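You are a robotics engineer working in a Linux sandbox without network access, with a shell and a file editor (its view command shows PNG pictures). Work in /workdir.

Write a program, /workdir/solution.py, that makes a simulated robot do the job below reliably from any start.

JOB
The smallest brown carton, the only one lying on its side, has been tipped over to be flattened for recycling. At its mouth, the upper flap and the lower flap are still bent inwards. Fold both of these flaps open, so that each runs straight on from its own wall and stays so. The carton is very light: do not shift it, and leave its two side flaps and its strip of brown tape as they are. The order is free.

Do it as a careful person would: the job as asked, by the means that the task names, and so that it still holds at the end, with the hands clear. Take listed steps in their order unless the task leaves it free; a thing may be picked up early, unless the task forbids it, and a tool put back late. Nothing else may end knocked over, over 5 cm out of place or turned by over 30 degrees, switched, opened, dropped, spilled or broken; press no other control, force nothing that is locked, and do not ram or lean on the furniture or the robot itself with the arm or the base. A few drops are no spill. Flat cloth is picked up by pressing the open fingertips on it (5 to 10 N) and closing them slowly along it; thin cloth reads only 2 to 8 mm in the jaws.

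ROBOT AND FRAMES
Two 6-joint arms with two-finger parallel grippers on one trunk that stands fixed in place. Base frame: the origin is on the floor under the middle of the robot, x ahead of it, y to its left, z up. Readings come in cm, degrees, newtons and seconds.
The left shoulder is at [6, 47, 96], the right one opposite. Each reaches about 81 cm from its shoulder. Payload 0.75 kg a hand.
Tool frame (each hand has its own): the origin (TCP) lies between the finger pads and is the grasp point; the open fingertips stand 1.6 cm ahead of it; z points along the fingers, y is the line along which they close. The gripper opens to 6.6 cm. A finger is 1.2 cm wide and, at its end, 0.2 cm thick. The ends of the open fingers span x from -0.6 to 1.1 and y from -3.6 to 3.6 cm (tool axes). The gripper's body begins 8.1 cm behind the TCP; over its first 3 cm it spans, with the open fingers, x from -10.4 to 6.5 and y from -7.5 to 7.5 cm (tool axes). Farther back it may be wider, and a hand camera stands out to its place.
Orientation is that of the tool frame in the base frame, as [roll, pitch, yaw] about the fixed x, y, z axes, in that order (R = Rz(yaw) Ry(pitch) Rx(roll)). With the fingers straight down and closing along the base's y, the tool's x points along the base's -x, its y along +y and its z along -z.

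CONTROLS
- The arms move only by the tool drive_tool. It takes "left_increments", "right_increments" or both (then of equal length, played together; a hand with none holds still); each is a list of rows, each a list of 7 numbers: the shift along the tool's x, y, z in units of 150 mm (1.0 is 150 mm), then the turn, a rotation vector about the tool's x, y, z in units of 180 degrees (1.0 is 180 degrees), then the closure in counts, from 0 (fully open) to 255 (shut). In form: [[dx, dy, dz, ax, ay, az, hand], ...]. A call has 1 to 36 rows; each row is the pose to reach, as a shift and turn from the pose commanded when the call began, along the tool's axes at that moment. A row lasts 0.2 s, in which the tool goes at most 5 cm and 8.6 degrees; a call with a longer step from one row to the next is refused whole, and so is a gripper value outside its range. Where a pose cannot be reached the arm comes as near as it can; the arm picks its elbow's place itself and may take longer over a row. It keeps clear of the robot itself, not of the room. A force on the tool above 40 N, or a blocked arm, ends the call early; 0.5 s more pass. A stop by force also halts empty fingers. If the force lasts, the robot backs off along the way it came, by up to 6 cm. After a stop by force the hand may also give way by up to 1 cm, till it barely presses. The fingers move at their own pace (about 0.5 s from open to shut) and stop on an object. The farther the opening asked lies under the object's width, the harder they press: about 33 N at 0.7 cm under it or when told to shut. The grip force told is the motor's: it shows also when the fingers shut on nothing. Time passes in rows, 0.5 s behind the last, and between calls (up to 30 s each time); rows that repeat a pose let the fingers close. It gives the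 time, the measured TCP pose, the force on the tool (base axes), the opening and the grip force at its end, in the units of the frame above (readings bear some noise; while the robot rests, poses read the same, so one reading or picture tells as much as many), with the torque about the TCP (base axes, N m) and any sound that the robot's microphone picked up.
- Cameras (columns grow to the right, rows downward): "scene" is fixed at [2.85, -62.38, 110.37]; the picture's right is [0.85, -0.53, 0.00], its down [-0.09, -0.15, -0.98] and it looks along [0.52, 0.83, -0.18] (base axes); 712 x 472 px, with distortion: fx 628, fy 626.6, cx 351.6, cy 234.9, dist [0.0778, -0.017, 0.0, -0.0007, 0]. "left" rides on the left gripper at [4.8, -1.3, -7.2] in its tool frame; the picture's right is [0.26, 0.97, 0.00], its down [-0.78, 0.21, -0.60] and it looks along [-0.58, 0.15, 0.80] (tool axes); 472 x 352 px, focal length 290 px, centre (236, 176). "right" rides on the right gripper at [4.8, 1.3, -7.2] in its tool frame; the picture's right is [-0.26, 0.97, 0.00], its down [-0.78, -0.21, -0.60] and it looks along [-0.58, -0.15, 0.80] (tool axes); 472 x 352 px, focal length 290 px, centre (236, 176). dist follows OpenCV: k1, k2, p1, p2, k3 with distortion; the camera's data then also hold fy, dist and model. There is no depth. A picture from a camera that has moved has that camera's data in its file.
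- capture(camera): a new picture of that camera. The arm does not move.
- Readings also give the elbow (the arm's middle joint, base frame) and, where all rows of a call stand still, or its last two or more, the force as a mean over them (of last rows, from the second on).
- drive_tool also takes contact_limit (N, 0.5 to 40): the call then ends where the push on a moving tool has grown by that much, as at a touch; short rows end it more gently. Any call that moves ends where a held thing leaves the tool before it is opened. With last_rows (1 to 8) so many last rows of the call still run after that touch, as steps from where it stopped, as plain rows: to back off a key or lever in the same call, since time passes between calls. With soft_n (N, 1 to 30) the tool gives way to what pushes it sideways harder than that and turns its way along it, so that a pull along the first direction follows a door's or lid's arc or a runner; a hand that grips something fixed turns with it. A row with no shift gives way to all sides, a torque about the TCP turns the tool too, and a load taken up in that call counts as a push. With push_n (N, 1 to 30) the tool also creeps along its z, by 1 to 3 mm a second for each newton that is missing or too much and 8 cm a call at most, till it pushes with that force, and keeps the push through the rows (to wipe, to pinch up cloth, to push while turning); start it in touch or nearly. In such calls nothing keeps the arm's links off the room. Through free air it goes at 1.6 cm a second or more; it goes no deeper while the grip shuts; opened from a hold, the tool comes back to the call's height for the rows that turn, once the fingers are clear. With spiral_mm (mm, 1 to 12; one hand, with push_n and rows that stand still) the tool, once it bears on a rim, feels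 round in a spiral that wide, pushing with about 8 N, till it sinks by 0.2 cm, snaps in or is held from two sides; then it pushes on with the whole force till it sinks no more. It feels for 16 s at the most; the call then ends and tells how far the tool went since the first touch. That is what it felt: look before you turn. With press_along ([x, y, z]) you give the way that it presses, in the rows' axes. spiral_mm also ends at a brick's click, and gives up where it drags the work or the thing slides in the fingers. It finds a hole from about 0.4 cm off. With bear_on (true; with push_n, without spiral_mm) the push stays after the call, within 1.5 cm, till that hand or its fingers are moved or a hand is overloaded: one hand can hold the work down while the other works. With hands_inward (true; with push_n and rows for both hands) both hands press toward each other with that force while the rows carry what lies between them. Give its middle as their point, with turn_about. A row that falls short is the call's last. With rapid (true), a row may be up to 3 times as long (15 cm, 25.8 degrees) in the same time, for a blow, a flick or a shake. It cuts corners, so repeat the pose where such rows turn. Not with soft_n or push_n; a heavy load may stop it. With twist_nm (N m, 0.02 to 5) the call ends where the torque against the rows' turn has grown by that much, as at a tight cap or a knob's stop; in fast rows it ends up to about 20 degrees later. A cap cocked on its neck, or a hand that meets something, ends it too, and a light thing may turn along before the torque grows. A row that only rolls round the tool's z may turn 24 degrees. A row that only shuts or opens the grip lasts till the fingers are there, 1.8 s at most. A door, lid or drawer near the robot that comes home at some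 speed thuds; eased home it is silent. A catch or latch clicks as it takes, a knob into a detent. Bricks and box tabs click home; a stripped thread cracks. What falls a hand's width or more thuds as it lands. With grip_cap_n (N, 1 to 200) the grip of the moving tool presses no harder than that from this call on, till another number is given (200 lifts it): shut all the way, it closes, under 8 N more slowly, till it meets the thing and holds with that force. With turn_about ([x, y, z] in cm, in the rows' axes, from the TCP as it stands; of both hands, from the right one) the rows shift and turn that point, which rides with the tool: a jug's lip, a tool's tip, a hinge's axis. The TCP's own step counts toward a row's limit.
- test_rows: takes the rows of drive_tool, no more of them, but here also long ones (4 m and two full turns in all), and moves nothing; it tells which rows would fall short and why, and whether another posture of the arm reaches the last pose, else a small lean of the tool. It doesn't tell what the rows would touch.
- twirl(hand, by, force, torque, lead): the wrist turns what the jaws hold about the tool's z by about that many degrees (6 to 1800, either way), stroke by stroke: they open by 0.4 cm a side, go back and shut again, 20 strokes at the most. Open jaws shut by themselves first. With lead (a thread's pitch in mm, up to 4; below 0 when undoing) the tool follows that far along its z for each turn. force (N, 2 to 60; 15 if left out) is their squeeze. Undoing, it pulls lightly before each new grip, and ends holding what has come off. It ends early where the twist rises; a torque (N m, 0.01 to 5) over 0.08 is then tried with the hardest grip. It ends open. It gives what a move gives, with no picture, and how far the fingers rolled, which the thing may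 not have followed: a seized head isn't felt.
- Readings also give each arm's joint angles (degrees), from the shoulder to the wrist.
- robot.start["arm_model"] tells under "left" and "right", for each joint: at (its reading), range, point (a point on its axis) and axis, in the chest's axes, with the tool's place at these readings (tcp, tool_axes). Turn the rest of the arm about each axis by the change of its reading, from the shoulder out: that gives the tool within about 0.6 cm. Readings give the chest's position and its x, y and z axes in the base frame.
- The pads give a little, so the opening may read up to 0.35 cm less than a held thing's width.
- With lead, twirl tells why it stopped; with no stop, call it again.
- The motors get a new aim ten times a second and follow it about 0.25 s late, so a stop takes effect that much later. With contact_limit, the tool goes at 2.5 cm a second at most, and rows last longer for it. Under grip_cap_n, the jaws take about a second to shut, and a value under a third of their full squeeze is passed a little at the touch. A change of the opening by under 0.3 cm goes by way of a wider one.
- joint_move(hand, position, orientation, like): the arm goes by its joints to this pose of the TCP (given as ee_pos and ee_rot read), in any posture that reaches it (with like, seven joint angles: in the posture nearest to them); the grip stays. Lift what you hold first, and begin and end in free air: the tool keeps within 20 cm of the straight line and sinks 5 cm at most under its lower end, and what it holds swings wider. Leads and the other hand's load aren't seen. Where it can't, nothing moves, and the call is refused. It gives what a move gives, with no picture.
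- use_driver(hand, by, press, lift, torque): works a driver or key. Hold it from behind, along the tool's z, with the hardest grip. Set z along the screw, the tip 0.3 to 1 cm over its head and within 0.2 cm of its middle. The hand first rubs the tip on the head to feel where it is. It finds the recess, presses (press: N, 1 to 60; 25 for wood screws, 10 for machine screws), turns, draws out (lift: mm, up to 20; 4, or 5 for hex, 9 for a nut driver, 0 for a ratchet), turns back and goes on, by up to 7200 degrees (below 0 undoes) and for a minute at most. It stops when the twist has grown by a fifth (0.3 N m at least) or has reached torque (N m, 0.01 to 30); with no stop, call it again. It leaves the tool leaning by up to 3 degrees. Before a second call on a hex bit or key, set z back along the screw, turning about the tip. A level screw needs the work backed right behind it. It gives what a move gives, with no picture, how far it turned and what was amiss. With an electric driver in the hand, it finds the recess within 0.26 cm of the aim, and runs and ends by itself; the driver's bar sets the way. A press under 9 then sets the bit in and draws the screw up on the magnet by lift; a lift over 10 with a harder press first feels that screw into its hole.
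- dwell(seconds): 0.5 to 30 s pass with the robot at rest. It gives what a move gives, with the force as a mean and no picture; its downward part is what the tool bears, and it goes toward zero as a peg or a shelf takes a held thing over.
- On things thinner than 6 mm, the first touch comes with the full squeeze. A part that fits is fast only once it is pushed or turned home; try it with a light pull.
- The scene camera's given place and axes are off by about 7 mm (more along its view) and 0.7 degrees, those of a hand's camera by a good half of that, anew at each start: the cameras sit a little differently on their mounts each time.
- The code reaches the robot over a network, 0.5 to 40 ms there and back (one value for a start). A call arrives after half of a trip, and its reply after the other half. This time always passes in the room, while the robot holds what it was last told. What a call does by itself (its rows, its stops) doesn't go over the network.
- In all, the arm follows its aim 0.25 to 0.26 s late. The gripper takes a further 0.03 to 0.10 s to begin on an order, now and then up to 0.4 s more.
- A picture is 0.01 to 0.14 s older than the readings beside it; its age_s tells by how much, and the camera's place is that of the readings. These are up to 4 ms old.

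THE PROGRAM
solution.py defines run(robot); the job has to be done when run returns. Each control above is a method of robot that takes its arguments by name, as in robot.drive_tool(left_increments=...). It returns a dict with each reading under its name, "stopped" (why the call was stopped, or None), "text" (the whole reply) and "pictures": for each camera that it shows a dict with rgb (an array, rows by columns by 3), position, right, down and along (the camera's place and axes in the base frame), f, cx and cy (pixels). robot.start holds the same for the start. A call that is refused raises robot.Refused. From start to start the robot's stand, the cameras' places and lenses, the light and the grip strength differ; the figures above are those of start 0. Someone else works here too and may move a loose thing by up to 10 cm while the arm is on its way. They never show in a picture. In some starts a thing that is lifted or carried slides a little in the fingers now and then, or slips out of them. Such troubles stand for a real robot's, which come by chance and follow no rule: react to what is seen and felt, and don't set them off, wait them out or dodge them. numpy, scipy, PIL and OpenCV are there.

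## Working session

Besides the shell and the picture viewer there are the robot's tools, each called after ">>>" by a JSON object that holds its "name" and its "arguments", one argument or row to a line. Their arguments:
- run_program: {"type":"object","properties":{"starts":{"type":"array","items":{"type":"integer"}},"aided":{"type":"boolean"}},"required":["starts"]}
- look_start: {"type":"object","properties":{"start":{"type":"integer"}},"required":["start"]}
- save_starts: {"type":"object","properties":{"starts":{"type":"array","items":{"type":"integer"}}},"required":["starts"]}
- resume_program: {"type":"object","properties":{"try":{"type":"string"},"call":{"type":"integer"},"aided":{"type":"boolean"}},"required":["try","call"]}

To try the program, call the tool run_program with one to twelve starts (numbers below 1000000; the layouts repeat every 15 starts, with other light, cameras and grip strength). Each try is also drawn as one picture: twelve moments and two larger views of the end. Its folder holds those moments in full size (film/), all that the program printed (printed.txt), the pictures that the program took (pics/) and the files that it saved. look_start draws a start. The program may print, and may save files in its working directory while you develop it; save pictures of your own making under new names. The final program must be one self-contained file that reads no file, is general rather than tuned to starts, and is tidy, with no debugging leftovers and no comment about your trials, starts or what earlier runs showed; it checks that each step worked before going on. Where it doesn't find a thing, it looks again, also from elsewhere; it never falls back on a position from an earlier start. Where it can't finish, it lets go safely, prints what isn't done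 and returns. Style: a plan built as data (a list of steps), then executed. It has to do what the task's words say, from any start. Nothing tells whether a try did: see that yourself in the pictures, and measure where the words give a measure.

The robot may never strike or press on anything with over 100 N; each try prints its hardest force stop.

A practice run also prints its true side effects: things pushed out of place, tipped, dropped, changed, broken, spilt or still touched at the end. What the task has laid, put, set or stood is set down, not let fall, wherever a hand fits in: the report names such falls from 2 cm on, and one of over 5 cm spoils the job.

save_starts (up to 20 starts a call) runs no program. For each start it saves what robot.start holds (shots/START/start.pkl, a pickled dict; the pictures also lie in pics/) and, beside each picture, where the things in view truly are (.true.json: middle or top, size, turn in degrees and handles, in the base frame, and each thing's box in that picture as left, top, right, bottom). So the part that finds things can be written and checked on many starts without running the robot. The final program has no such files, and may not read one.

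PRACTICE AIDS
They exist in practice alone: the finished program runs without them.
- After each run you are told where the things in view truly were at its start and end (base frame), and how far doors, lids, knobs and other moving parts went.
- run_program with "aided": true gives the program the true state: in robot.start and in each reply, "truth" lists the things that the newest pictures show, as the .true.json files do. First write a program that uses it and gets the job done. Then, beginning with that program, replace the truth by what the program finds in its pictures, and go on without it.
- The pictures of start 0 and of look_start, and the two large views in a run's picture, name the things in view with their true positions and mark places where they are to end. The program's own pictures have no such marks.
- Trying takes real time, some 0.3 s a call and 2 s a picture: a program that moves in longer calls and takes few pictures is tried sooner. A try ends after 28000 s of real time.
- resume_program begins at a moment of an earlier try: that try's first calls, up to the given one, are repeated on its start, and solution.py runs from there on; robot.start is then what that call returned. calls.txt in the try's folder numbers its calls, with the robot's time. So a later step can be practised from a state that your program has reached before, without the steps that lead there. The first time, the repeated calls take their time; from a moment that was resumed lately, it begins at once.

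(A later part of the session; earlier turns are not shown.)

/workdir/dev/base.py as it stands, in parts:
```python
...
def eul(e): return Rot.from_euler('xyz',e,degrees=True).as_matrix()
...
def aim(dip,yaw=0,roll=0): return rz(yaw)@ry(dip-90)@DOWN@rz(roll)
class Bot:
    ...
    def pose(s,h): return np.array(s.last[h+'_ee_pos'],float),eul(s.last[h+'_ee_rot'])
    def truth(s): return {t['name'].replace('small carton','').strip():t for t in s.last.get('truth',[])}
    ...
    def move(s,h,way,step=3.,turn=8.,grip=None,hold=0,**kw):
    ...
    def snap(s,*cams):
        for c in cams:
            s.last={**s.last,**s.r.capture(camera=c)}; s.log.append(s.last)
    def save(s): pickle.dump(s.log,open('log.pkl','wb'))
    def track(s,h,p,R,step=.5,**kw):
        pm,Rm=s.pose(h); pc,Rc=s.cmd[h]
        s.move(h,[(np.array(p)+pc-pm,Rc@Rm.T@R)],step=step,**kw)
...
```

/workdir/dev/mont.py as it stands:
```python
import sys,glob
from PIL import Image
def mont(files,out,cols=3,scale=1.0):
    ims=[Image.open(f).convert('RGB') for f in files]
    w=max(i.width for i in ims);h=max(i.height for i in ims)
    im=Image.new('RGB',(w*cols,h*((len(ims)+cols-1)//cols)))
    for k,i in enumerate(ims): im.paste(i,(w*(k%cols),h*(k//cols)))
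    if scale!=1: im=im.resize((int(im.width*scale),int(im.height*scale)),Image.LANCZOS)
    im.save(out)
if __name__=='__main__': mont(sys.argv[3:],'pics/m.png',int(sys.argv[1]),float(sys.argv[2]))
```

View /workdir/pics/m.png

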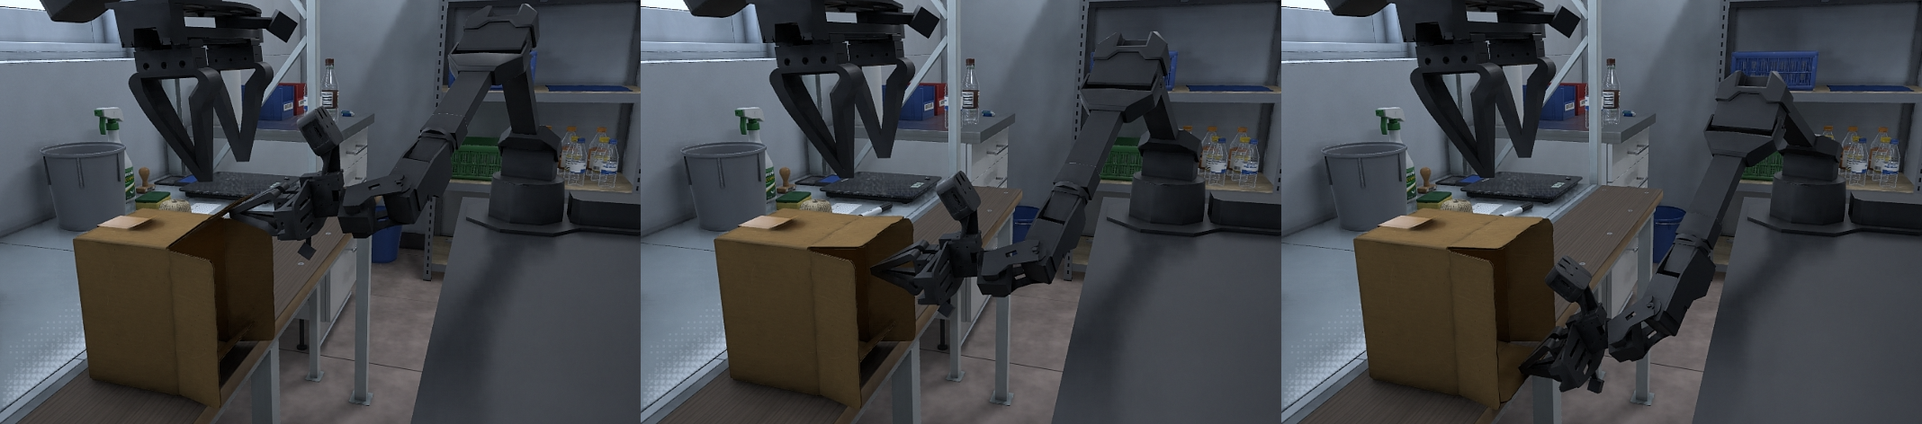

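```bash
cd /workdir; cat > dev/e6.py <<'E'
def mount(st,h):
    p=np.array(st[h+'_ee_pos']);R=eul(st[h+'_ee_rot']);c=st['pictures'][h]
    return R.T@(c['position']-p),R.T@np.array([c['right'],c['down'],c['along']]).T
def view(st,h,eye,target,px):
    o,M=mount(st,h); c=st['pictures'][h]
    r=M@np.array([(px[0]-c['cx'])/c['f'],(px[1]-c['cy'])/c['f'],1]); r/=np.linalg.norm(r)
    d=np.array(target,float)-eye; d/=np.linalg.norm(d)
    dips=np.arange(0,120,.25); dip=dips[np.argmin([abs((aim(x)@r)[2]-d[2]) for x in dips])]
    v=aim(dip)@r; yaw=np.degrees(np.arctan2(d[1],d[0])-np.arctan2(v[1],v[0]))
    R=aim(dip,yaw); return eye-R@o,R
def run(robot):
    b=Bot(robot); T=b.truth(); h='right'; st=robot.start
    U=np.array(T['top back flap']['pivot']); L=np.array(T['top front flap']['pivot'])
    out=open('trace.txt','w')
    b.move('left',[view(st,'left',L+[-26,27,30],L+[0,0,10],(205,225))]); b.snap('left')
    b.move(h,[view(st,h,np.array([16,-4,108.]),[52,-4,82],(268,225))]); b.snap('right')
    b.move(h,[view(st,h,L+[-27,0,28],L+[0,0,10],(262,205))]); b.snap('right','left')
    state={'lo':43.2,'up':56.5,'piv':U}
    n=[0]
    def see(tag,pic=True):
        n[0]+=1
        if pic and n[0]%2 or pic==2: b.snap('left')
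        T=b.truth()
        state.update(lo=T['top front flap']['now'] if 'top front flap' in T else state['lo'],up=T['top back flap']['now'],piv=np.array(T['top back flap']['pivot']))
        p=b.pose(h)[0]
        print(tag,b.last['time'],p-L,p-b.cmd[h][0],state['piv']-U,state['lo'],state['up'],file=out,flush=True)
    sin=lambda a:np.sin(np.radians(a)); cos=lambda a:np.cos(np.radians(a))
    R=aim(30); a=state['lo']
    p=L+[-6.8*cos(a),0,6.8*sin(a)]-R@[1.5,0,-.2]+1.3*np.array([sin(a),0,cos(a)])
    b.move(h,[(p+[-7,0,2],R)],grip=255); b.snap('right'); see('pre')
    b.track(h,p,R,step=1); b.snap('right'); see('in')
    for i in range(30):
        a=state['lo']
        if a<1.5: break
        d=np.clip(np.radians(a)*5*.7,.25,.7); m=a-3+8
        p=b.pose(h)[0]+d*np.array([-sin(m),0,-cos(m)]); p[1]=L[1]
        b.track(h,p,R); see('lo')
    lo_min=state['lo']
    b.track(h,b.pose(h)[0]+[-.5,0,5],R,step=2); see('rel',2)
    print('lower',lo_min,'->',state['lo'],'shift',state['piv']-U)
    R=aim(-5); a=state['up']
    p=U+[-6.8*cos(a),0,-6.8*sin(a)]-R@[-1.4,0,-.7]+np.array([.5,0,-1.2])
    b.track(h,p+[-2.5,0,-1],aim(10),step=2); see('pre')
    b.track(h,p,R,step=1); b.snap('right'); see('in')
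    goal=-20; a0=a
    for k in range(4):
        tip=0
        for i in range(30):
            a=state['up']
            if a<goal+1.5: break
            d=np.clip(np.radians(a-goal)*5.5,.25,.8); m=a-3+5
            if a>a0-2: m=25; d=.5
            p=b.pose(h)[0]+d*np.array([-sin(m),0,cos(m)]); p[1]=L[1]
            b.track(h,p,R); see('up'); tip=max(tip,(state['piv']-U)[0])
            if tip>2.5: break
        peak=state['up']; top=b.pose(h)[0]
        b.track(h,U+[-7,0,-3.5-2.3],R,step=1); see('rel',2)
        print('upper',peak,'->',state['up'],'shift',state['piv']-U,'tip',round(tip,1),'top',top-U)
        if state['up']<3 or tip>2.5: break
        goal=peak-state['up']
        a=state['up']
        b.track(h,U+[-6.8*cos(a),0,-6.8*sin(a)]-R@[-1.4,0,-.3],R,step=1); see('in')
    b.track(h,U+[-14,0,-4],aim(15),step=2); see('out',2)
    b.move(h,[view(st,h,L+[-27,0,28],L+[0,0,10],(262,205))],grip=0); b.snap('right','left')
    print('end',state)
    b.save()
E
cat dev/base.py dev/e6.py > solution.py
```

```text
(no output)
```

>>> {"name": "run_program", "arguments": {
  "starts": [5,0,1,7],
  "aided": true
}}

```text
start 5: the program ran to its end; ended at 58 s after 87 calls; force stops 0; side effects: none; picture: runs/009_start5/film.png
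truly, at the start (base frame, cm): small carton top front flap middle [45.8, 0.3, 74.5], turned to 43.2 degrees (shut 90.0, open 0.0); small carton top back flap middle [46.3, 0.3, 89.1], turned to 56.5 degrees (shut 90.0, open 0.0); small carton top right flap middle [44.5, -7.7, 82.0], turned to -19.6 degrees (shut 90.0, open 0.0); small carton end panel middle [54.5, 0.2, 92.0], turned to 0.0 degrees (shut 0.0, open 88.0); small carton tape middle [55.7, 0.2, 92.6], turned -91.0 degrees; small carton top left flap middle [44.7, 8.0, 82.0], turned to -12.7 degrees (shut 90.0, open 0.0); small carton side panel middle [54.4, -6.7, 82.1], turned to -0.0 degrees (shut 0.0, open 88.0); small carton tape length middle [59.1, 0.1, 92.2], turned to 23.3 degrees (shut 0.0, open 165.0); small carton far side panel middle [54.7, 7.1, 82.1], turned to -0.0 degrees (shut 0.0, open 88.0); small carton middle [54.6, 0.2, 72.2], turned -91.0 degrees; small carton bottom front flap middle [60.9, 0.1, 75.6], turned to 90.2 degrees (shut 90.0, open 0.0)
truly, at the end (base frame, cm): small carton top front flap middle [44.9, 0.4, 72.6], turned to 8.4 degrees (shut 90.0, open 0.0); small carton top back flap middle [44.8, 0.4, 91.9], turned to 1.3 degrees (shut 90.0, open 0.0); small carton top right flap middle [44.6, -7.7, 82.0], turned to -19.6 degrees (shut 90.0, open 0.0); small carton top left flap middle [44.7, 8.0, 82.0], turned to -12.7 degrees (shut 90.0, open 0.0); small carton end panel middle [54.6, 0.2, 92.0], turned to 0.0 degrees (shut 0.0, open 88.0); small carton tape middle [55.8, 0.2, 92.6], turned -91.0 degrees; small carton side panel middle [54.5, -6.7, 82.1], turned to 0.0 degrees (shut 0.0, open 88.0); small carton far side panel middle [54.7, 7.1, 82.1],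 turned to -0.0 degrees (shut 0.0, open 88.0); small carton tape length middle [59.1, 0.1, 92.2], turned to 23.1 degrees (shut 0.0, open 165.0); small carton bottom back flap middle [60.9, 0.1, 88.6], turned to 89.8 degrees (shut 90.0, open 0.0); small carton middle [54.6, 0.2, 72.2], turned -91.0 degrees; small carton bottom right flap middle [61.2, -3.4, 82.1], turned to 90.0 degrees (shut 90.0, open 0.0); small carton tape length middle [61.4, 0.0, 82.1], turned to 0.0 degrees (shut 0.0, open 165.0); small carton bottom left flap middle [61.3, 3.6, 82.1], turned to 90.0 degrees (shut 90.0, open 0.0); small carton bottom front flap middle [60.9, 0.1, 75.6], turned to 90.2 degrees (shut 90.0, open 0.0)
truly, parts that move: small carton top front flap turns from 90 (shut) to 0 (open) degrees: 43.2 at the start, 0.2 to 43.2 on the way, 8.4 at the end; small carton top back flap turns from 90 (shut) to 0 (open) degrees: 56.5 at the start, -28.5 to 56.6 on the way, 1.3 at the end; small carton top right flap turns from 90 (shut) to 0 (open) degrees: -19.6 at the start, -19.6 to -19.6 on the way, -19.6 at the end; small carton end panel turns from 0 (shut) to 88 (open) degrees: 0 at the start, 0 to 0 on the way, 0 at the end; small carton top left flap turns from 90 (shut) to 0 (open) degrees: -12.7 at the start, -12.7 to -12.7 on the way, -12.7 at the end; small carton side panel turns from 0 (shut) to 88 (open) degrees: -0 at the start, -0 to -0 on the way, 0 at the end; small carton tape length turns from 0 (shut) to 165 (open) degrees: 23.3 at the start, 23.3 to 23.3 on the way, 23.3 at the end; small carton far side panel turns from 0 (shut) to 88 (open) degrees: -0 at the start, -0 to -0 on the way, -0 at the end
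lower 0.2 -> 6.7 shift [0. 0. 0.]
upper -18.9 -> 10.9 shift [0. 0. 0.] tip 0.3 top [-7.38  0.16  1.85]
upper -28.5 -> 1.3 shift [0. 0. 0.] tip 0.2 top [-6.79  0.22  2.75]
end {'lo': 8.4, 'up': 1.3, 'piv': array([48.2,  0.3, 91.9])}

start 0: the program ran to its end; ended at 56 s after 85 calls; force stops 0; side effects: none; picture: runs/009_start0/film.png
truly, at the start (base frame, cm): small carton top front flap middle [50.8, -4.7, 74.5], turned to 43.2 degrees (shut 90.0, open 0.0); small carton top back flap middle [51.3, -4.7, 89.1], turned to 56.5 degrees (shut 90.0, open 0.0); small carton top left flap middle [49.7, 3.0, 82.0], turned to -12.7 degrees (shut 90.0, open 0.0); small carton end panel middle [59.5, -4.8, 92.0], turned to 0.0 degrees (shut 0.0, open 88.0); small carton tape middle [60.7, -4.8, 92.6], turned -91.0 degrees; small carton far side panel middle [59.7, 2.1, 82.1], turned to -0.0 degrees (shut 0.0, open 88.0); small carton top right flap middle [49.5, -12.7, 82.0], turned to -19.6 degrees (shut 90.0, open 0.0); small carton tape length middle [64.1, -4.9, 92.2], turned to 23.3 degrees (shut 0.0, open 165.0); small carton side panel middle [59.4, -11.7, 82.1], turned to -0.0 degrees (shut 0.0, open 88.0); small carton bottom left flap middle [66.3, -1.4, 82.1], turned to 90.0 degrees (shut 90.0, open 0.0); small carton middle [59.6, -4.8, 72.2], turned -91.0 degrees; small carton bottom front flap middle [65.9, -4.9, 75.6], turned to 90.2 degrees (shut 90.0, open 0.0)
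truly, at the end (base frame, cm): small carton top front flap middle [49.9, -4.7, 72.4], turned to 3.8 degrees (shut 90.0, open 0.0); small carton top back flap middle [49.9, -4.7, 91.9], turned to 1.1 degrees (shut 90.0, open 0.0); small carton top right flap middle [49.6, -12.7, 82.0], turned to -19.6 degrees (shut 90.0, open 0.0); small carton top left flap middle [49.7, 2.9, 82.0], turned to -12.7 degrees (shut 90.0, open 0.0); small carton end panel middle [59.6, -4.8, 92.0], turned to 0.0 degrees (shut 0.0, open 88.0); small carton tape middle [60.8, -4.8, 92.6], turned -90.0 degrees; small carton side panel middle [59.5, -11.7, 82.1], turned to 0.0 degrees (shut 0.0, open 88.0); small carton far side panel middle [59.7, 2.1, 82.1], turned to -0.0 degrees (shut 0.0, open 88.0); small carton tape length middle [64.2, -4.9, 92.2], turned to 23.1 degrees (shut 0.0, open 165.0); small carton bottom back flap middle [65.9, -4.9, 88.6], turned to 89.8 degrees (shut 90.0, open 0.0); small carton middle [59.6, -4.8, 72.2], turned -91.0 degrees; small carton bottom right flap middle [66.2, -8.4, 82.1], turned to 90.0 degrees (shut 90.0, open 0.0); small carton tape length middle [66.5, -4.9, 82.1], turned to 0.0 degrees (shut 0.0, open 165.0); small carton bottom left flap middle [66.3, -1.4, 82.1], turned to 90.0 degrees (shut 90.0, open 0.0); small carton bottom front flap middle [65.9, -4.9, 75.6], turned to 90.2 degrees (shut 90.0, open 0.0)
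truly, parts that move: small carton top front flap turns from 90 (shut) to 0 (open) degrees: 43.2 at the start, 0.9 to 43.2 on the way, 3.8 at the end; small carton top back flap turns from 90 (shut) to 0 (open) degrees: 56.5 at the start, -28.6 to 56.6 on the way, 1.1 at the end; small carton top left flap turns from 90 (shut) to 0 (open) degrees: -12.7 at the start, -12.7 to -12.7 on the way, -12.7 at the end; small carton end panel turns from 0 (shut) to 88 (open) degrees: 0 at the start, 0 to 0 on the way, 0 at the end; small carton far side panel turns from 0 (shut) to 88 (open) degrees: -0 at the start, -0 to -0 on the way, -0 at the end; small carton top right flap turns from 90 (shut) to 0 (open) degrees: -19.6 at the start, -19.6 to -19.6 on the way, -19.6 at the end; small carton tape length turns from 0 (shut) to 165 (open) degrees: 23.3 at the start, 23.3 to 23.3 on the way, 23.3 at the end; small carton side panel turns from 0 (shut) to 88 (open) degrees: -0 at the start, -0 to -0 on the way, 0 at the end
lower 0.9 -> 1.6 shift [0. 0. 0.]
upper -19.3 -> 9.9 shift [0.1 0.  0. ] tip 0.3 top [-6.92  0.14  1.39]
upper -28.6 -> 1.1 shift [0.1 0.  0. ] tip 0.1 top [-6.54 -0.01  2.28]
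end {'lo': 3.8, 'up': 1.1, 'piv': array([53.3, -4.7, 91.9])}

start 1: the program ran to its end; ended at 57 s after 87 calls; force stops 0; side effects: none; picture: runs/009_start1/film.png
truly, at the start (base frame, cm): small carton top front flap middle [45.8, -4.6, 74.5], turned to 43.2 degrees (shut 90.0, open 0.0); small carton top back flap middle [46.3, -4.7, 89.1], turned to 56.5 degrees (shut 90.0, open 0.0); small carton top right flap middle [44.5, -12.7, 82.0], turned to -19.6 degrees (shut 90.0, open 0.0); small carton end panel middle [54.5, -4.8, 92.0], turned to 0.0 degrees (shut 0.0, open 88.0); small carton tape middle [55.7, -4.8, 92.6], turned -91.0 degrees; small carton top left flap middle [44.7, 3.0, 82.0], turned to -12.7 degrees (shut 90.0, open 0.0); small carton tape length middle [59.1, -4.9, 92.2], turned to 23.3 degrees (shut 0.0, open 165.0); small carton side panel middle [54.4, -11.7, 82.1], turned to -0.0 degrees (shut 0.0, open 88.0); small carton far side panel middle [54.7, 2.1, 82.1], turned to -0.0 degrees (shut 0.0, open 88.0); small carton middle [54.6, -4.8, 72.2], turned -91.0 degrees; small carton bottom front flap middle [60.9, -4.9, 75.6], turned to 90.2 degrees (shut 90.0, open 0.0)
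truly, at the end (base frame, cm): small carton top front flap middle [44.9, -4.4, 72.3], turned to 2.9 degrees (shut 90.0, open 0.0); small carton top back flap middle [44.9, -4.4, 91.9], turned to -0.1 degrees (shut 90.0, open 0.0); small carton top right flap middle [44.5, -12.5, 82.0], turned to -19.6 degrees (shut 90.0, open 0.0); small carton top left flap middle [44.8, 3.2, 82.0], turned to -12.7 degrees (shut 90.0, open 0.0); small carton end panel middle [54.6, -4.7, 92.0], turned to 0.0 degrees (shut 0.0, open 88.0); small carton tape middle [55.8, -4.7, 92.6], turned -91.0 degrees; small carton side panel middle [54.4, -11.6, 82.1], turned to 0.0 degrees (shut 0.0, open 88.0); small carton far side panel middle [54.8, 2.2, 82.1], turned to -0.0 degrees (shut 0.0, open 88.0); small carton tape length middle [59.2, -4.8, 92.2], turned to 23.1 degrees (shut 0.0, open 165.0); small carton bottom back flap middle [60.9, -4.9, 88.6], turned to 89.8 degrees (shut 90.0, open 0.0); small carton middle [54.6, -4.7, 72.2], turned -92.0 degrees; small carton bottom right flap middle [61.2, -8.4, 82.1], turned to 90.0 degrees (shut 90.0, open 0.0); small carton tape length middle [61.5, -4.9, 82.1], turned to 0.0 degrees (shut 0.0, open 165.0); small carton bottom left flap middle [61.4, -1.4, 82.1], turned to 90.0 degrees (shut 90.0, open 0.0); small carton tape length middle [61.5, -4.9, 79.2], turned to -0.0 degrees (shut 0.0, open 165.0); small carton bottom front flap middle [60.9, -4.9, 75.6], turned to 90.2 degrees (shut 90.0, open 0.0)
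truly, parts that move: small carton top front flap turns from 90 (shut) to 0 (open) degrees: 43.2 at the start, 0.6 to 43.2 on the way, 2.9 at the end; small carton top back flap turns from 90 (shut) to 0 (open) degrees: 56.5 at the start, -30.5 to 56.6 on the way, -0.1 at the end; small carton top right flap turns from 90 (shut) to 0 (open) degrees: -19.6 at the start, -19.6 to -19.6 on the way, -19.6 at the end; small carton end panel turns from 0 (shut) to 88 (open) degrees: 0 at the start, 0 to 0 on the way, 0 at the end; small carton top left flap turns from 90 (shut) to 0 (open) degrees: -12.7 at the start, -12.7 to -12.7 on the way, -12.7 at the end; small carton tape length turns from 0 (shut) to 165 (open) degrees: 23.3 at the start, 23.2 to 23.3 on the way, 23.2 at the end; small carton side panel turns from 0 (shut) to 88 (open) degrees: -0 at the start, -0 to -0 on the way, 0 at the end; small carton far side panel turns from 0 (shut) to 88 (open) degrees: -0 at the start, -0 to -0 on the way, -0 at the end
lower 0.6 -> 1.1 shift [0.1 0.  0. ]
upper -21.6 -> 8.9 shift [0.1 0.2 0. ] tip 0.4 top [-7.37  0.03  2.16]
upper -30.5 -> -0.1 shift [0.1 0.2 0. ] tip 0.1 top [-6.42  0.    2.8 ]
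end {'lo': 2.9, 'up': -0.1, 'piv': array([48.3, -4.5, 91.9])}

start 7: the program ran to its end; ended at 59 s after 88 calls; force stops 0; side effects: none; picture: runs/009_start7/film.png
truly, at the start (base frame, cm): small carton top front flap middle [45.8, -4.6, 74.5], turned to 43.2 degrees (shut 90.0, open 0.0); small carton top back flap middle [46.3, -4.7, 89.1], turned to 56.5 degrees (shut 90.0, open 0.0); small carton top left flap middle [44.7, 3.0, 82.0], turned to -12.7 degrees (shut 90.0, open 0.0); small carton top right flap middle [44.5, -12.7, 82.0], turned to -19.6 degrees (shut 90.0, open 0.0); small carton end panel middle [54.5, -4.8, 92.0], turned to 0.0 degrees (shut 0.0, open 88.0); small carton tape middle [55.7, -4.8, 92.6], turned -91.0 degrees; small carton far side panel middle [54.7, 2.1, 82.1], turned to -0.0 degrees (shut 0.0, open 88.0); small carton side panel middle [54.4, -11.7, 82.1], turned to -0.0 degrees (shut 0.0, open 88.0); small carton tape length middle [59.1, -4.9, 92.2], turned to 23.3 degrees (shut 0.0, open 165.0); small carton middle [54.6, -4.8, 72.2], turned -91.0 degrees; small carton bottom front flap middle [60.9, -4.9, 75.6], turned to 90.2 degrees (shut 90.0, open 0.0)
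truly, at the end (base frame, cm): small carton top front flap middle [44.9, -4.8, 72.7], turned to 8.8 degrees (shut 90.0, open 0.0); small carton top back flap middle [44.8, -4.8, 91.9], turned to 0.1 degrees (shut 90.0, open 0.0); small carton top right flap middle [44.7, -12.8, 82.0], turned to -19.6 degrees (shut 90.0, open 0.0); small carton top left flap middle [44.7, 2.9, 82.0], turned to -12.7 degrees (shut 90.0, open 0.0); small carton end panel middle [54.6, -4.9, 92.0], turned to 0.0 degrees (shut 0.0, open 88.0); small carton tape middle [55.8, -4.9, 92.6], turned -90.0 degrees; small carton side panel middle [54.5, -11.8, 82.1], turned to 0.0 degrees (shut 0.0, open 88.0); small carton far side panel middle [54.6, 2.0, 82.1], turned to -0.0 degrees (shut 0.0, open 88.0); small carton tape length middle [59.2, -4.9, 92.2], turned to 23.1 degrees (shut 0.0, open 165.0); small carton bottom back flap middle [60.9, -4.9, 88.6], turned to 89.8 degrees (shut 90.0, open 0.0); small carton middle [54.6, -4.9, 72.2], turned -90.0 degrees; small carton bottom right flap middle [61.2, -8.4, 82.1], turned to 90.0 degrees (shut 90.0, open 0.0); small carton tape length middle [61.5, -4.9, 82.1], turned to 0.0 degrees (shut 0.0, open 165.0); small carton bottom left flap middle [61.3, -1.4, 82.1], turned to 90.0 degrees (shut 90.0, open 0.0); small carton tape length middle [61.5, -4.9, 79.2], turned to -0.0 degrees (shut 0.0, open 165.0); small carton bottom front flap middle [60.9, -4.9, 75.6], turned to 90.2 degrees (shut 90.0, open 0.0)
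truly, parts that move: small carton top front flap turns from 90 (shut) to 0 (open) degrees: 43.2 at the start, 0.7 to 43.2 on the way, 8.8 at the end; small carton top back flap turns from 90 (shut) to 0 (open) degrees: 56.5 at the start, -30.6 to 56.6 on the way, 0.1 at the end; small carton top left flap turns from 90 (shut) to 0 (open) degrees: -12.7 at the start, -12.7 to -12.7 on the way, -12.7 at the end; small carton top right flap turns from 90 (shut) to 0 (open) degrees: -19.6 at the start, -19.6 to -19.6 on the way, -19.6 at the end; small carton end panel turns from 0 (shut) to 88 (open) degrees: 0 at the start, 0 to 0 on the way, 0 at the end; small carton far side panel turns from 0 (shut) to 88 (open) degrees: -0 at the start, -0 to -0 on the way, -0 at the end; small carton side panel turns from 0 (shut) to 88 (open) degrees: -0 at the start, -0 to -0 on the way, 0 at the end; small carton tape length turns from 0 (shut) to 165 (open) degrees: 23.3 at the start, 23.3 to 23.3 on the way, 23.3 at the end
lower 0.7 -> 6.7 shift [0. 0. 0.]
upper -19.0 -> 11.8 shift [0.  0.1 0. ] tip 0.2 top [-7.57  0.08  2.42]
upper -30.6 -> 0.1 shift [ 0.  -0.1  0. ] tip 0.3 top [-6.65 -0.05  3.44]
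end {'lo': 8.8, 'up': 0.1, 'piv': array([48.2, -4.8, 91.9])}
```

```bash
cd /workdir; for s in 5 0 1 7; do echo == $s; awk '{print} /^rel/{exit}' runs/009_start$s/trace.txt | tail -n +2; done; d=runs/009_start7; ls $d/pics/*.png | wc -l;  python3 dev/mont.py 4 1 $(ls $d/pics/*.png | grep -v 000_ | sed -n '1,3p;5p;7p;8p;10p;12p;13p;15p;17p;19p;21p;23p;28p;29p')
```

```text
== 5
in 8.8 [-3.06  0.02  6.78] [-0.01 -0.1   0.35] [0. 0. 0.] 43.2 56.5
lo 9.8 [-3.26  0.04  6.23] [ 0.31 -0.06  0.26] [0. 0. 0.] 43.2 56.5
lo 10.7 [-3.75  0.24  6.03] [0.34 0.18 0.53] [0. 0. 0.] 43.2 56.5
lo 11.7 [-4.26 -0.02  5.45] [0.35 0.16 0.42] [0. 0. 0.] 37.5 56.5
lo 12.6 [-4.71 -0.04  5.17] [0.38 0.12 0.65] [0. 0. 0.] 33.5 56.6
lo 13.5 [-5.14 -0.06  4.61] [0.38 0.06 0.64] [0. 0. 0.] 28.1 56.6
lo 14.5 [-5.59 -0.01  3.89] [0.31 0.05 0.51] [0. 0. 0.] 20.6 56.6
lo 15.4 [-5.89 -0.03  3.25] [0.32 0.02 0.5 ] [0. 0. 0.] 11.8 56.6
lo 16.4 [-6.02  0.    2.68] [0.39 0.02 0.6 ] [0. 0. 0.] 4.8 56.6
lo 17.1 [-6.1  -0.12  2.3 ] [ 0.36 -0.1   0.51] [0. 0. 0.] 0.2 56.6
rel 18.2 [-6.69 -0.37  5.15] [ 0.27 -0.35 -1.64] [0. 0. 0.] 6.7 56.6
== 0
in 9.3 [-3.14  0.11  6.79] [-0.07 -0.04  0.21] [0. 0. 0.] 43.2 56.5
lo 10.3 [-3.28  0.12  6.63] [0.31 0.08 0.51] [0. 0. 0.] 43.2 56.5
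lo 11.2 [-3.71  0.07  6.25] [0.4  0.15 0.6 ] [0. 0. 0.] 43.2 56.5
lo 12.1 [-4.27  0.09  5.8 ] [0.36 0.24 0.62] [0. 0. 0.] 42.5 56.5
lo 13.0 [-4.79  0.05  5.33] [0.36 0.29 0.62] [0. 0. 0.] 37.2 56.6
lo 13.9 [-5.23 -0.06  4.81] [0.39 0.23 0.62] [0. 0. 0.] 31.4 56.6
lo 14.8 [-5.75 -0.03  4.1 ] [0.28 0.2  0.47] [0. 0. 0.] 23.8 56.6
lo 15.7 [-6.01  0.01  3.59] [0.36 0.21 0.57] [0. 0. 0.] 18.6 56.6
lo 16.6 [-6.23  0.07  3.07] [0.42 0.28 0.7 ] [0. 0. 0.] 13.0 56.6
lo 17.5 [-6.57 -0.1   2.14] [0.3  0.18 0.43] [0. 0. 0.] 3.7 56.6
lo 18.2 [-6.7  -0.14  1.86] [0.21 0.04 0.4 ] [0. 0. 0.] 0.9 56.6
rel 19.3 [-7.34 -0.46  4.85] [ 0.07 -0.28 -1.61] [0. 0. 0.] 1.6 56.6
== 1
in 8.8 [-3.07 -0.18  6.8 ] [-0.04 -0.11  0.39] [0. 0. 0.] 43.2 56.5
lo 9.8 [-3.15  0.1   6.63] [ 0.4  -0.01  0.68] [0. 0. 0.] 43.2 56.5
lo 10.7 [-3.64  0.18  6.23] [0.43 0.17 0.75] [0. 0. 0.] 43.2 56.5
lo 11.6 [-4.22  0.07  5.68] [0.37 0.24 0.67] [0. 0. 0.] 38.8 56.5
lo 12.5 [-4.7   0.07  5.11] [0.38 0.31 0.6 ] [0. 0. 0.] 32.8 56.6
lo 13.5 [-5.12  0.02  4.61] [0.39 0.33 0.65] [0. 0. 0.] 27.5 56.6
lo 14.4 [-5.41 -0.07  4.04] [0.47 0.26 0.68] [0. 0. 0.] 21.7 56.6
lo 15.3 [-5.78 -0.13  3.2 ] [0.42 0.13 0.46] [0. 0. 0.] 12.3 56.6
lo 16.3 [-6.05 -0.11  2.49] [0.36 0.02 0.42] [0. 0. 0.] 4.5 56.6
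lo 17.0 [-6.07 -0.06  2.31] [ 0.38 -0.04  0.51] [0. 0. 0.] 2.1 56.6
lo 17.7 [-6.06  0.08  2.14] [0.42 0.04 0.59] [0. 0. 0.] 0.6 56.6
rel 18.8 [-6.85 -0.29  5.02] [ 0.13 -0.33 -1.53] [0.1 0.  0. ] 1.1 56.6
== 7
in 9.5 [-3.36 -0.04  6.91] [-0.17 -0.06  0.46] [0. 0. 0.] 43.2 56.5
lo 10.4 [-3.46 -0.03  6.43] [ 0.25 -0.09  0.44] [0. 0. 0.] 43.2 56.5
lo 11.4 [-3.71  0.29  6.38] [0.52 0.2  0.86] [0. 0. 0.] 42.9 56.5
lo 12.3 [-4.28  0.03  5.81] [0.47 0.23 0.76] [0. 0. 0.] 36.6 56.6
lo 13.2 [-4.8   0.    5.23] [0.42 0.23 0.7 ] [0. 0. 0.] 30.4 56.6
lo 14.1 [-5.19  0.03  4.63] [0.43 0.26 0.67] [0. 0. 0.] 24.7 56.6
lo 15.0 [-5.54  0.    4.17] [0.43 0.26 0.82] [0. 0. 0.] 19.2 56.6
lo 15.9 [-5.76 -0.12  3.41] [0.49 0.14 0.7 ] [0. 0. 0.] 9.7 56.6
lo 16.9 [-6.1  -0.18  2.67] [ 0.31 -0.04  0.53] [0. 0. 0.] 0.7 56.6
rel 18.0 [-6.73 -0.46  5.82] [ 0.18 -0.32 -1.32] [0. 0. 0.] 6.7 56.6
38
```

View /workdir/pics/m.png

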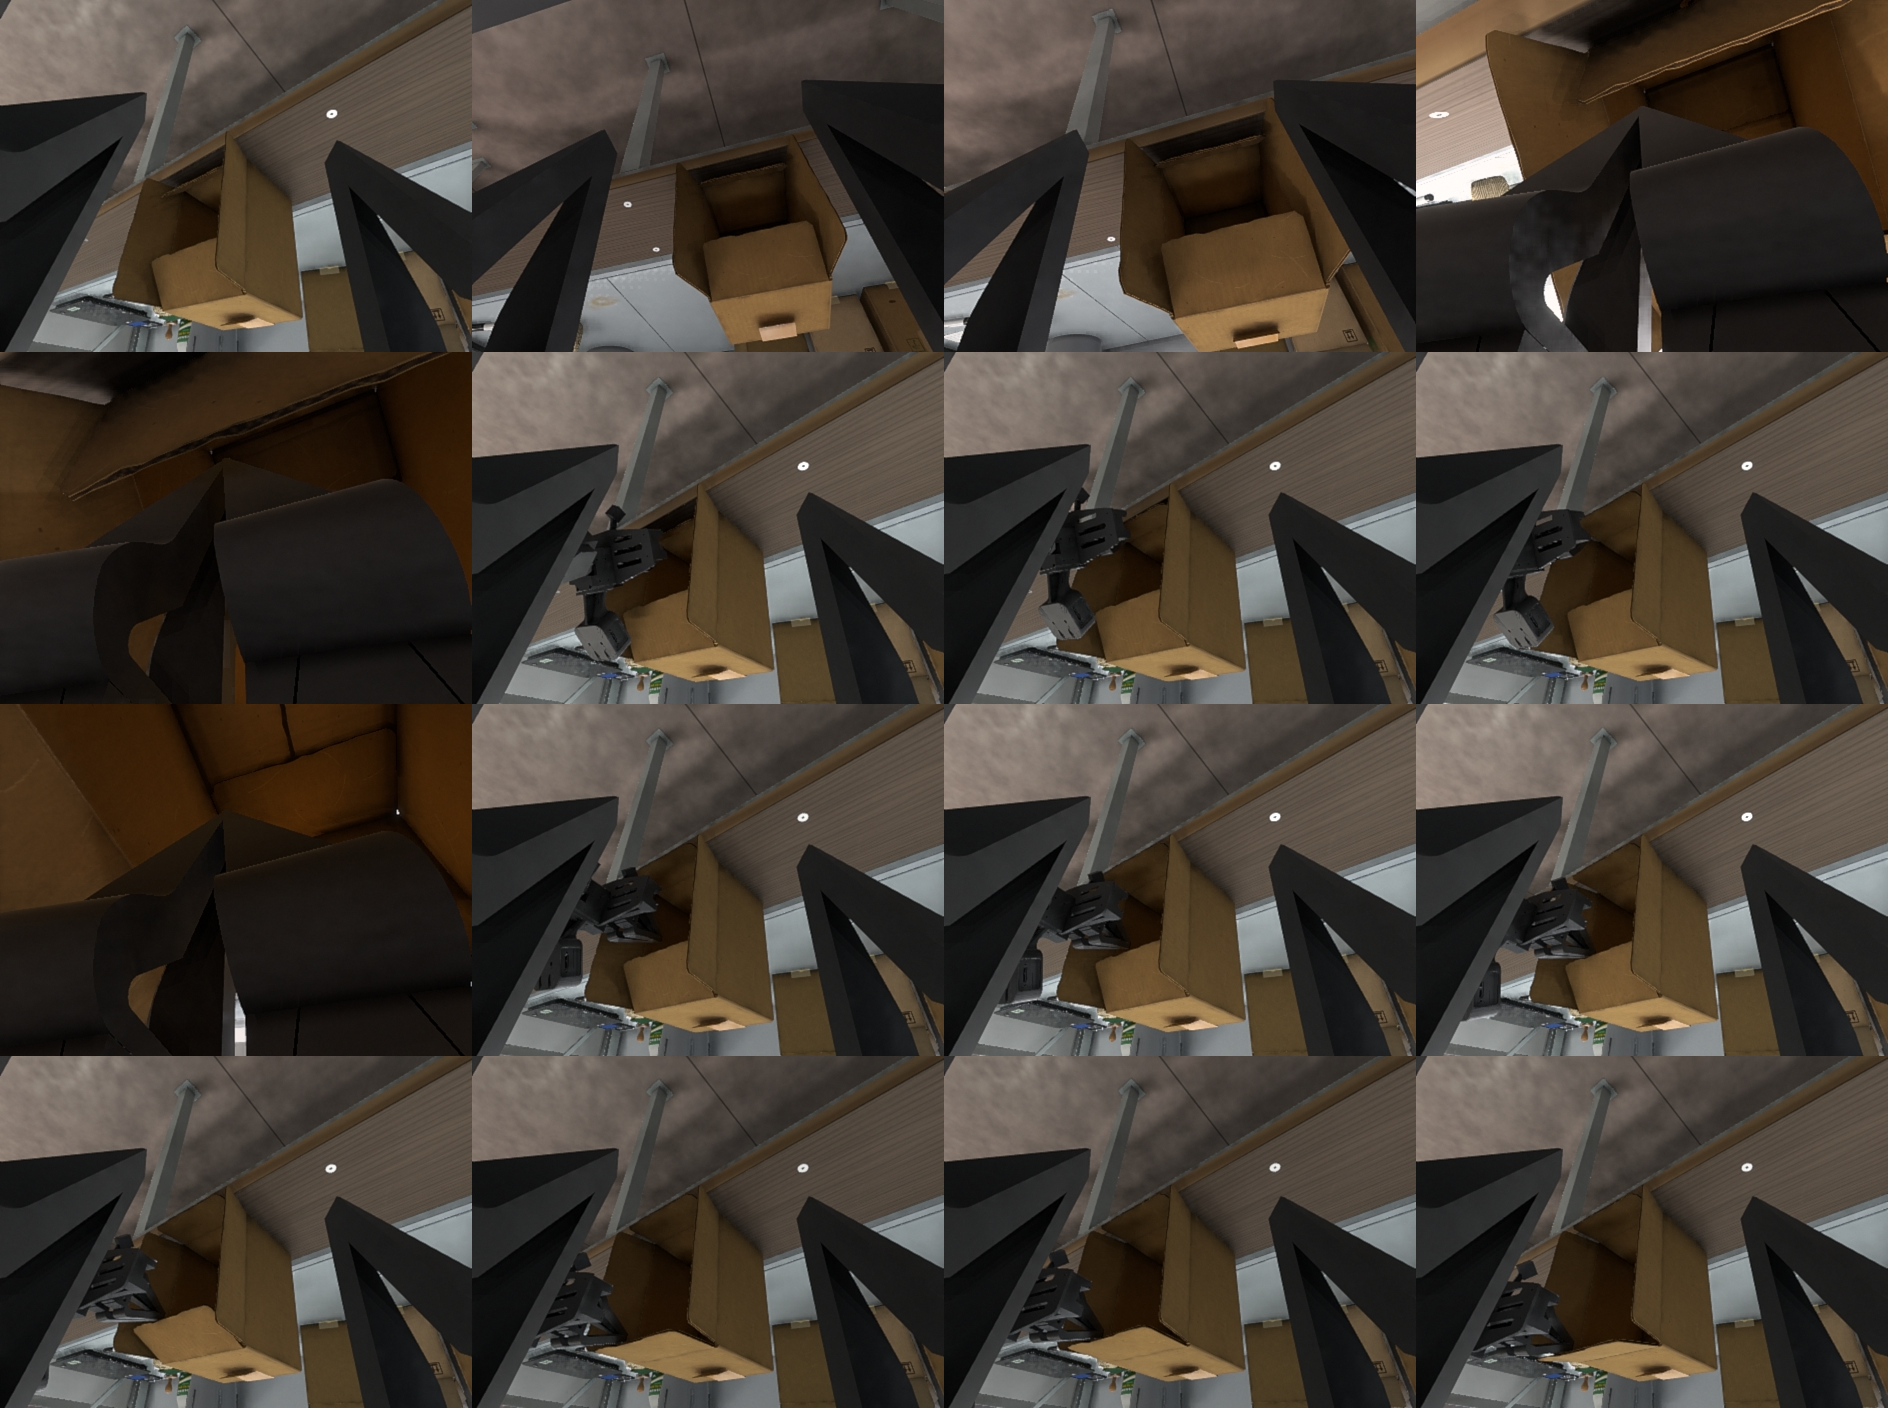

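```bash
cd /workdir; python3 - <<'E'
s=open('dev/e6.py').read()
head=s[:s.index('def run')]
open('dev/view.py','w').write(head)
open('dev/e7.py','w').write('''
def run(robot):
    b=Bot(robot); T=b.truth(); h='right'; st=robot.start
    U=np.array(T['top back flap']['pivot']); L=np.array(T['top front flap']['pivot'])
    b.move('left',[view(st,'left',L+[-30,20,32],L+[0,0,10],(225,215))]); b.snap('left')
    b.move(h,[view(st,h,L+[-27,0,28],L+[0,0,10],(262,205))])
    lo=lambda:b.truth()['top front flap']['now']
    sh=lambda:np.array(b.truth()['top back flap']['pivot'])-U
    sin=lambda a:np.sin(np.radians(a)); cos=lambda a:np.cos(np.radians(a))
    R=aim(30); a=43.2
    p=L+[-6.8*cos(a),0,6.8*sin(a)]-R@[1.5,0,-.2]+1.3*np.array([sin(a),0,cos(a)])
    b.move(h,[(p+[-7,0,2],R)],grip=255)
    b.track(h,p,R,step=1)
    def press(until=1.5,extra=0):
        for i in range(30):
            a=lo()
            if a<until: break
            d=np.clip(np.radians(a)*5*.7,.25,.7); m=a-3+8 if a>10 else 5
            p=b.pose(h)[0]+d*np.array([-sin(m),0,-cos(m)]); p[1]=L[1]
            b.track(h,p,R)
        if extra: b.move(h,[(b.cmd[h][0]-[0,0,extra],None)],step=.2)
    def rel(tag,step=2):
        m=lo(); p=b.pose(h)[0]-L
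        b.track(h,b.pose(h)[0]+[0,0,4.2],R,step=step); a=lo(); b.last=robot.dwell(seconds=2); print(tag,p,m,'->',a,lo(),sh())
    press(15); rel('part')
    press(); rel('plain')
    press(); rel('slow',.12)
    press(); b.last=robot.dwell(seconds=8); rel('held')
    press(); rel('fast',4.5)
    b.track(h,L+[-3,0,4.6],R); press(1.5,.3); rel('near hinge')
    b.track(h,L+[-1.6,0,4.2],R); press(2.5,.6); b.last=robot.dwell(seconds=2); rel('on hinge')
    b.track(h,L+[-7.2,0,4.6],R); press(1.5,.4); rel('edge')
''')
E
cat dev/base.py dev/view.py dev/e7.py > solution.py
```

```text
(no output)
```

>>> {"name": "run_program", "arguments": {
  "starts": [7,1],
  "aided": true
}}

```text
start 7: the program ran to its end; ended at 125 s after 111 calls; force stops 0; side effects: none; picture: runs/010_start7/film.png
truly, at the start (base frame, cm): small carton top front flap middle [45.8, -4.6, 74.5], turned to 43.2 degrees (shut 90.0, open 0.0); small carton top back flap middle [46.3, -4.7, 89.1], turned to 56.5 degrees (shut 90.0, open 0.0); small carton top left flap middle [44.7, 3.0, 82.0], turned to -12.7 degrees (shut 90.0, open 0.0); small carton top right flap middle [44.5, -12.7, 82.0], turned to -19.6 degrees (shut 90.0, open 0.0); small carton end panel middle [54.5, -4.8, 92.0], turned to 0.0 degrees (shut 0.0, open 88.0); small carton tape middle [55.7, -4.8, 92.6], turned -91.0 degrees; small carton far side panel middle [54.7, 2.1, 82.1], turned to -0.0 degrees (shut 0.0, open 88.0); small carton side panel middle [54.4, -11.7, 82.1], turned to -0.0 degrees (shut 0.0, open 88.0); small carton tape length middle [59.1, -4.9, 92.2], turned to 23.3 degrees (shut 0.0, open 165.0); small carton middle [54.6, -4.8, 72.2], turned -91.0 degrees; small carton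 bottom front flap middle [60.9, -4.9, 75.6], turned to 90.2 degrees (shut 90.0, open 0.0)
truly, at the end (base frame, cm): small carton top front flap middle [46.0, -4.6, 72.5], turned to 6.7 degrees (shut 90.0, open 0.0); small carton top back flap middle [47.5, -4.6, 89.1], turned to 56.9 degrees (shut 90.0, open 0.0); small carton top right flap middle [45.8, -12.6, 82.0], turned to -19.6 degrees (shut 90.0, open 0.0); small carton top left flap middle [45.7, 3.1, 82.0], turned to -12.7 degrees (shut 90.0, open 0.0); small carton middle [55.7, -4.6, 72.2], turned -90.0 degrees; small carton side panel middle [55.6, -11.5, 82.1], turned to 0.0 degrees (shut 0.0, open 88.0); small carton far side panel middle [55.7, 2.3, 82.1], turned to -0.0 degrees (shut 0.0, open 88.0); small carton bottom front flap middle [62.0, -4.6, 75.6], turned to 90.2 degrees (shut 90.0, open 0.0); small carton end panel middle [55.6, -4.6, 92.0], turned to 0.0 degrees (shut 0.0, open 88.0); small carton bottom left flap middle [62.3, -1.1, 82.1], turned to 90.0 degrees (shut 90.0, open 0.0); small carton tape middle [56.8, -4.6, 92.6], turned -90.0 degrees; small carton tape length middle [60.2, -4.6, 92.2], turned to 23.1 degrees (shut 0.0, open 165.0)
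truly, parts that move: small carton top front flap turns from 90 (shut) to 0 (open) degrees: 43.2 at the start, 0.1 to 43.2 on the way, 6.7 at the end; small carton top back flap turns from 90 (shut) to 0 (open) degrees: 56.5 at the start, 56.5 to 56.9 on the way, 56.9 at the end; small carton top left flap turns from 90 (shut) to 0 (open) degrees: -12.7 at the start, -12.7 to -12.7 on the way, -12.7 at the end; small carton top right flap turns from 90 (shut) to 0 (open) degrees: -19.6 at the start, -19.6 to -19.6 on the way, -19.6 at the end; small carton end panel turns from 0 (shut) to 88 (open) degrees: 0 at the start, 0 to 0 on the way, 0 at the end; small carton far side panel turns from 0 (shut) to 88 (open) degrees: -0 at the start, -0 to -0 on the way, -0 at the end; small carton side panel turns from 0 (shut) to 88 (open) degrees: -0 at the start, -0 to -0 on the way, 0 at the end; small carton tape length turns from 0 (shut) to 165 (open) degrees: 23.3 at the start, 23.1 to 23.3 on the way, 23.1 at the end
part [-5.77  0.03  3.35] 8.9 -> 6.7 6.7 [0. 0. 0.]
plain [-6.31  0.04  2.64] 0.1 -> 6.7 6.7 [0. 0. 0.]
slow [-6.65 -0.04  2.64] 0.3 -> 6.7 6.7 [0.4 0.1 0. ]
held [-7.13 -0.04  2.55] 0.2 -> 6.7 6.7 [0.9 0.1 0. ]
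fast [-7.47  0.01  1.98] 0.4 -> 6.6 6.7 [1.  0.1 0. ]
near hinge [-3.06  0.13  2.64] 0.2 -> 6.7 6.7 [1.  0.1 0. ]
on hinge [-1.45  0.49  2.63] 0.2 -> 6.7 6.7 [1.  0.1 0. ]
edge [-7.36  0.1   1.96] 0.1 -> 6.7 6.7 [1.1 0.1 0. ]

start 1: the program ran to its end; ended at 85 s after 48 calls; force stops 0; side effects: none; picture: runs/010_start1/film.png
truly, at the start (base frame, cm): small carton top front flap middle [45.8, -4.6, 74.5], turned to 43.2 degrees (shut 90.0, open 0.0); small carton top back flap middle [46.3, -4.7, 89.1], turned to 56.5 degrees (shut 90.0, open 0.0); small carton top right flap middle [44.5, -12.7, 82.0], turned to -19.6 degrees (shut 90.0, open 0.0); small carton end panel middle [54.5, -4.8, 92.0], turned to 0.0 degrees (shut 0.0, open 88.0); small carton tape middle [55.7, -4.8, 92.6], turned -91.0 degrees; small carton top left flap middle [44.7, 3.0, 82.0], turned to -12.7 degrees (shut 90.0, open 0.0); small carton tape length middle [59.1, -4.9, 92.2], turned to 23.3 degrees (shut 0.0, open 165.0); small carton side panel middle [54.4, -11.7, 82.1], turned to -0.0 degrees (shut 0.0, open 88.0); small carton far side panel middle [54.7, 2.1, 82.1], turned to -0.0 degrees (shut 0.0, open 88.0); small carton middle [54.6, -4.8, 72.2], turned -91.0 degrees; small carton bottom front flap middle [60.9, -4.9, 75.6], turned to 90.2 degrees (shut 90.0, open 0.0)
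truly, at the end (base frame, cm): small carton top front flap middle [45.0, -4.6, 72.2], turned to 1.1 degrees (shut 90.0, open 0.0); small carton top back flap middle [46.4, -4.7, 89.1], turned to 56.6 degrees (shut 90.0, open 0.0); small carton top left flap middle [44.8, 3.0, 82.0], turned to -12.7 degrees (shut 90.0, open 0.0); small carton top right flap middle [44.7, -12.7, 82.0], turned to -19.6 degrees (shut 90.0, open 0.0); small carton side panel middle [54.5, -11.7, 82.1], turned to 0.0 degrees (shut 0.0, open 88.0); small carton far side panel middle [54.8, 2.1, 82.1], turned to -0.0 degrees (shut 0.0, open 88.0); small carton middle [54.7, -4.8, 72.2], turned -91.0 degrees; small carton end panel middle [54.6, -4.8, 92.0], turned to 0.0 degrees (shut 0.0, open 88.0); small carton tape middle [55.8, -4.8, 92.6], turned -91.0 degrees; small carton bottom front flap middle [61.0, -4.9, 75.6], turned to 90.2 degrees (shut 90.0, open 0.0); small carton bottom right flap middle [61.3, -8.4, 82.1], turned to 90.0 degrees (shut 90.0, open 0.0); small carton bottom left flap middle [61.4, -1.4, 82.1], turned to 90.0 degrees (shut 90.0, open 0.0); small carton tape length middle [59.2, -4.9, 92.2], turned to 23.2 degrees (shut 0.0, open 165.0)
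truly, parts that move: small carton top front flap turns from 90 (shut) to 0 (open) degrees: 43.2 at the start, 0.4 to 43.2 on the way, 1.1 at the end; small carton top back flap turns from 90 (shut) to 0 (open) degrees: 56.5 at the start, 56.5 to 56.6 on the way, 56.6 at the end; small carton top right flap turns from 90 (shut) to 0 (open) degrees: -19.6 at the start, -19.6 to -19.6 on the way, -19.6 at the end; small carton end panel turns from 0 (shut) to 88 (open) degrees: 0 at the start, 0 to 0 on the way, 0 at the end; small carton top left flap turns from 90 (shut) to 0 (open) degrees: -12.7 at the start, -12.7 to -12.7 on the way, -12.7 at the end; small carton tape length turns from 0 (shut) to 165 (open) degrees: 23.3 at the start, 23.2 to 23.3 on the way, 23.2 at the end; small carton side panel turns from 0 (shut) to 88 (open) degrees: -0 at the start, -0 to -0 on the way, 0 at the end; small carton far side panel turns from 0 (shut) to 88 (open) degrees: -0 at the start, -0 to -0 on the way, -0 at the end
part [-5.97 -0.05  3.1 ] 10.7 -> 8.3 8.3 [0. 0. 0.]
plain [-6.38  0.11  2.14] 0.4 -> 1.1 1.1 [0.1 0.  0. ]
slow [-6.74 -0.55  4.02] 1.1 -> 1.1 1.1 [0.1 0.  0. ]
held [-6.76 -0.3   8.52] 1.1 -> 1.1 1.1 [0.1 0.  0. ]
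fast [-6.71 -0.08 12.68] 1.1 -> 1.1 1.1 [0.1 0.  0. ]
near hinge [-2.88  0.38  6.28] 1.1 -> 1.1 1.1 [0.1 0.  0. ]
on hinge [-1.38  0.31  5.73] 1.1 -> 1.1 1.1 [0.1 0.  0. ]
edge [-6.83  0.2   5.98] 1.1 -> 1.1 1.1 [0.1 0.  0. ]
```

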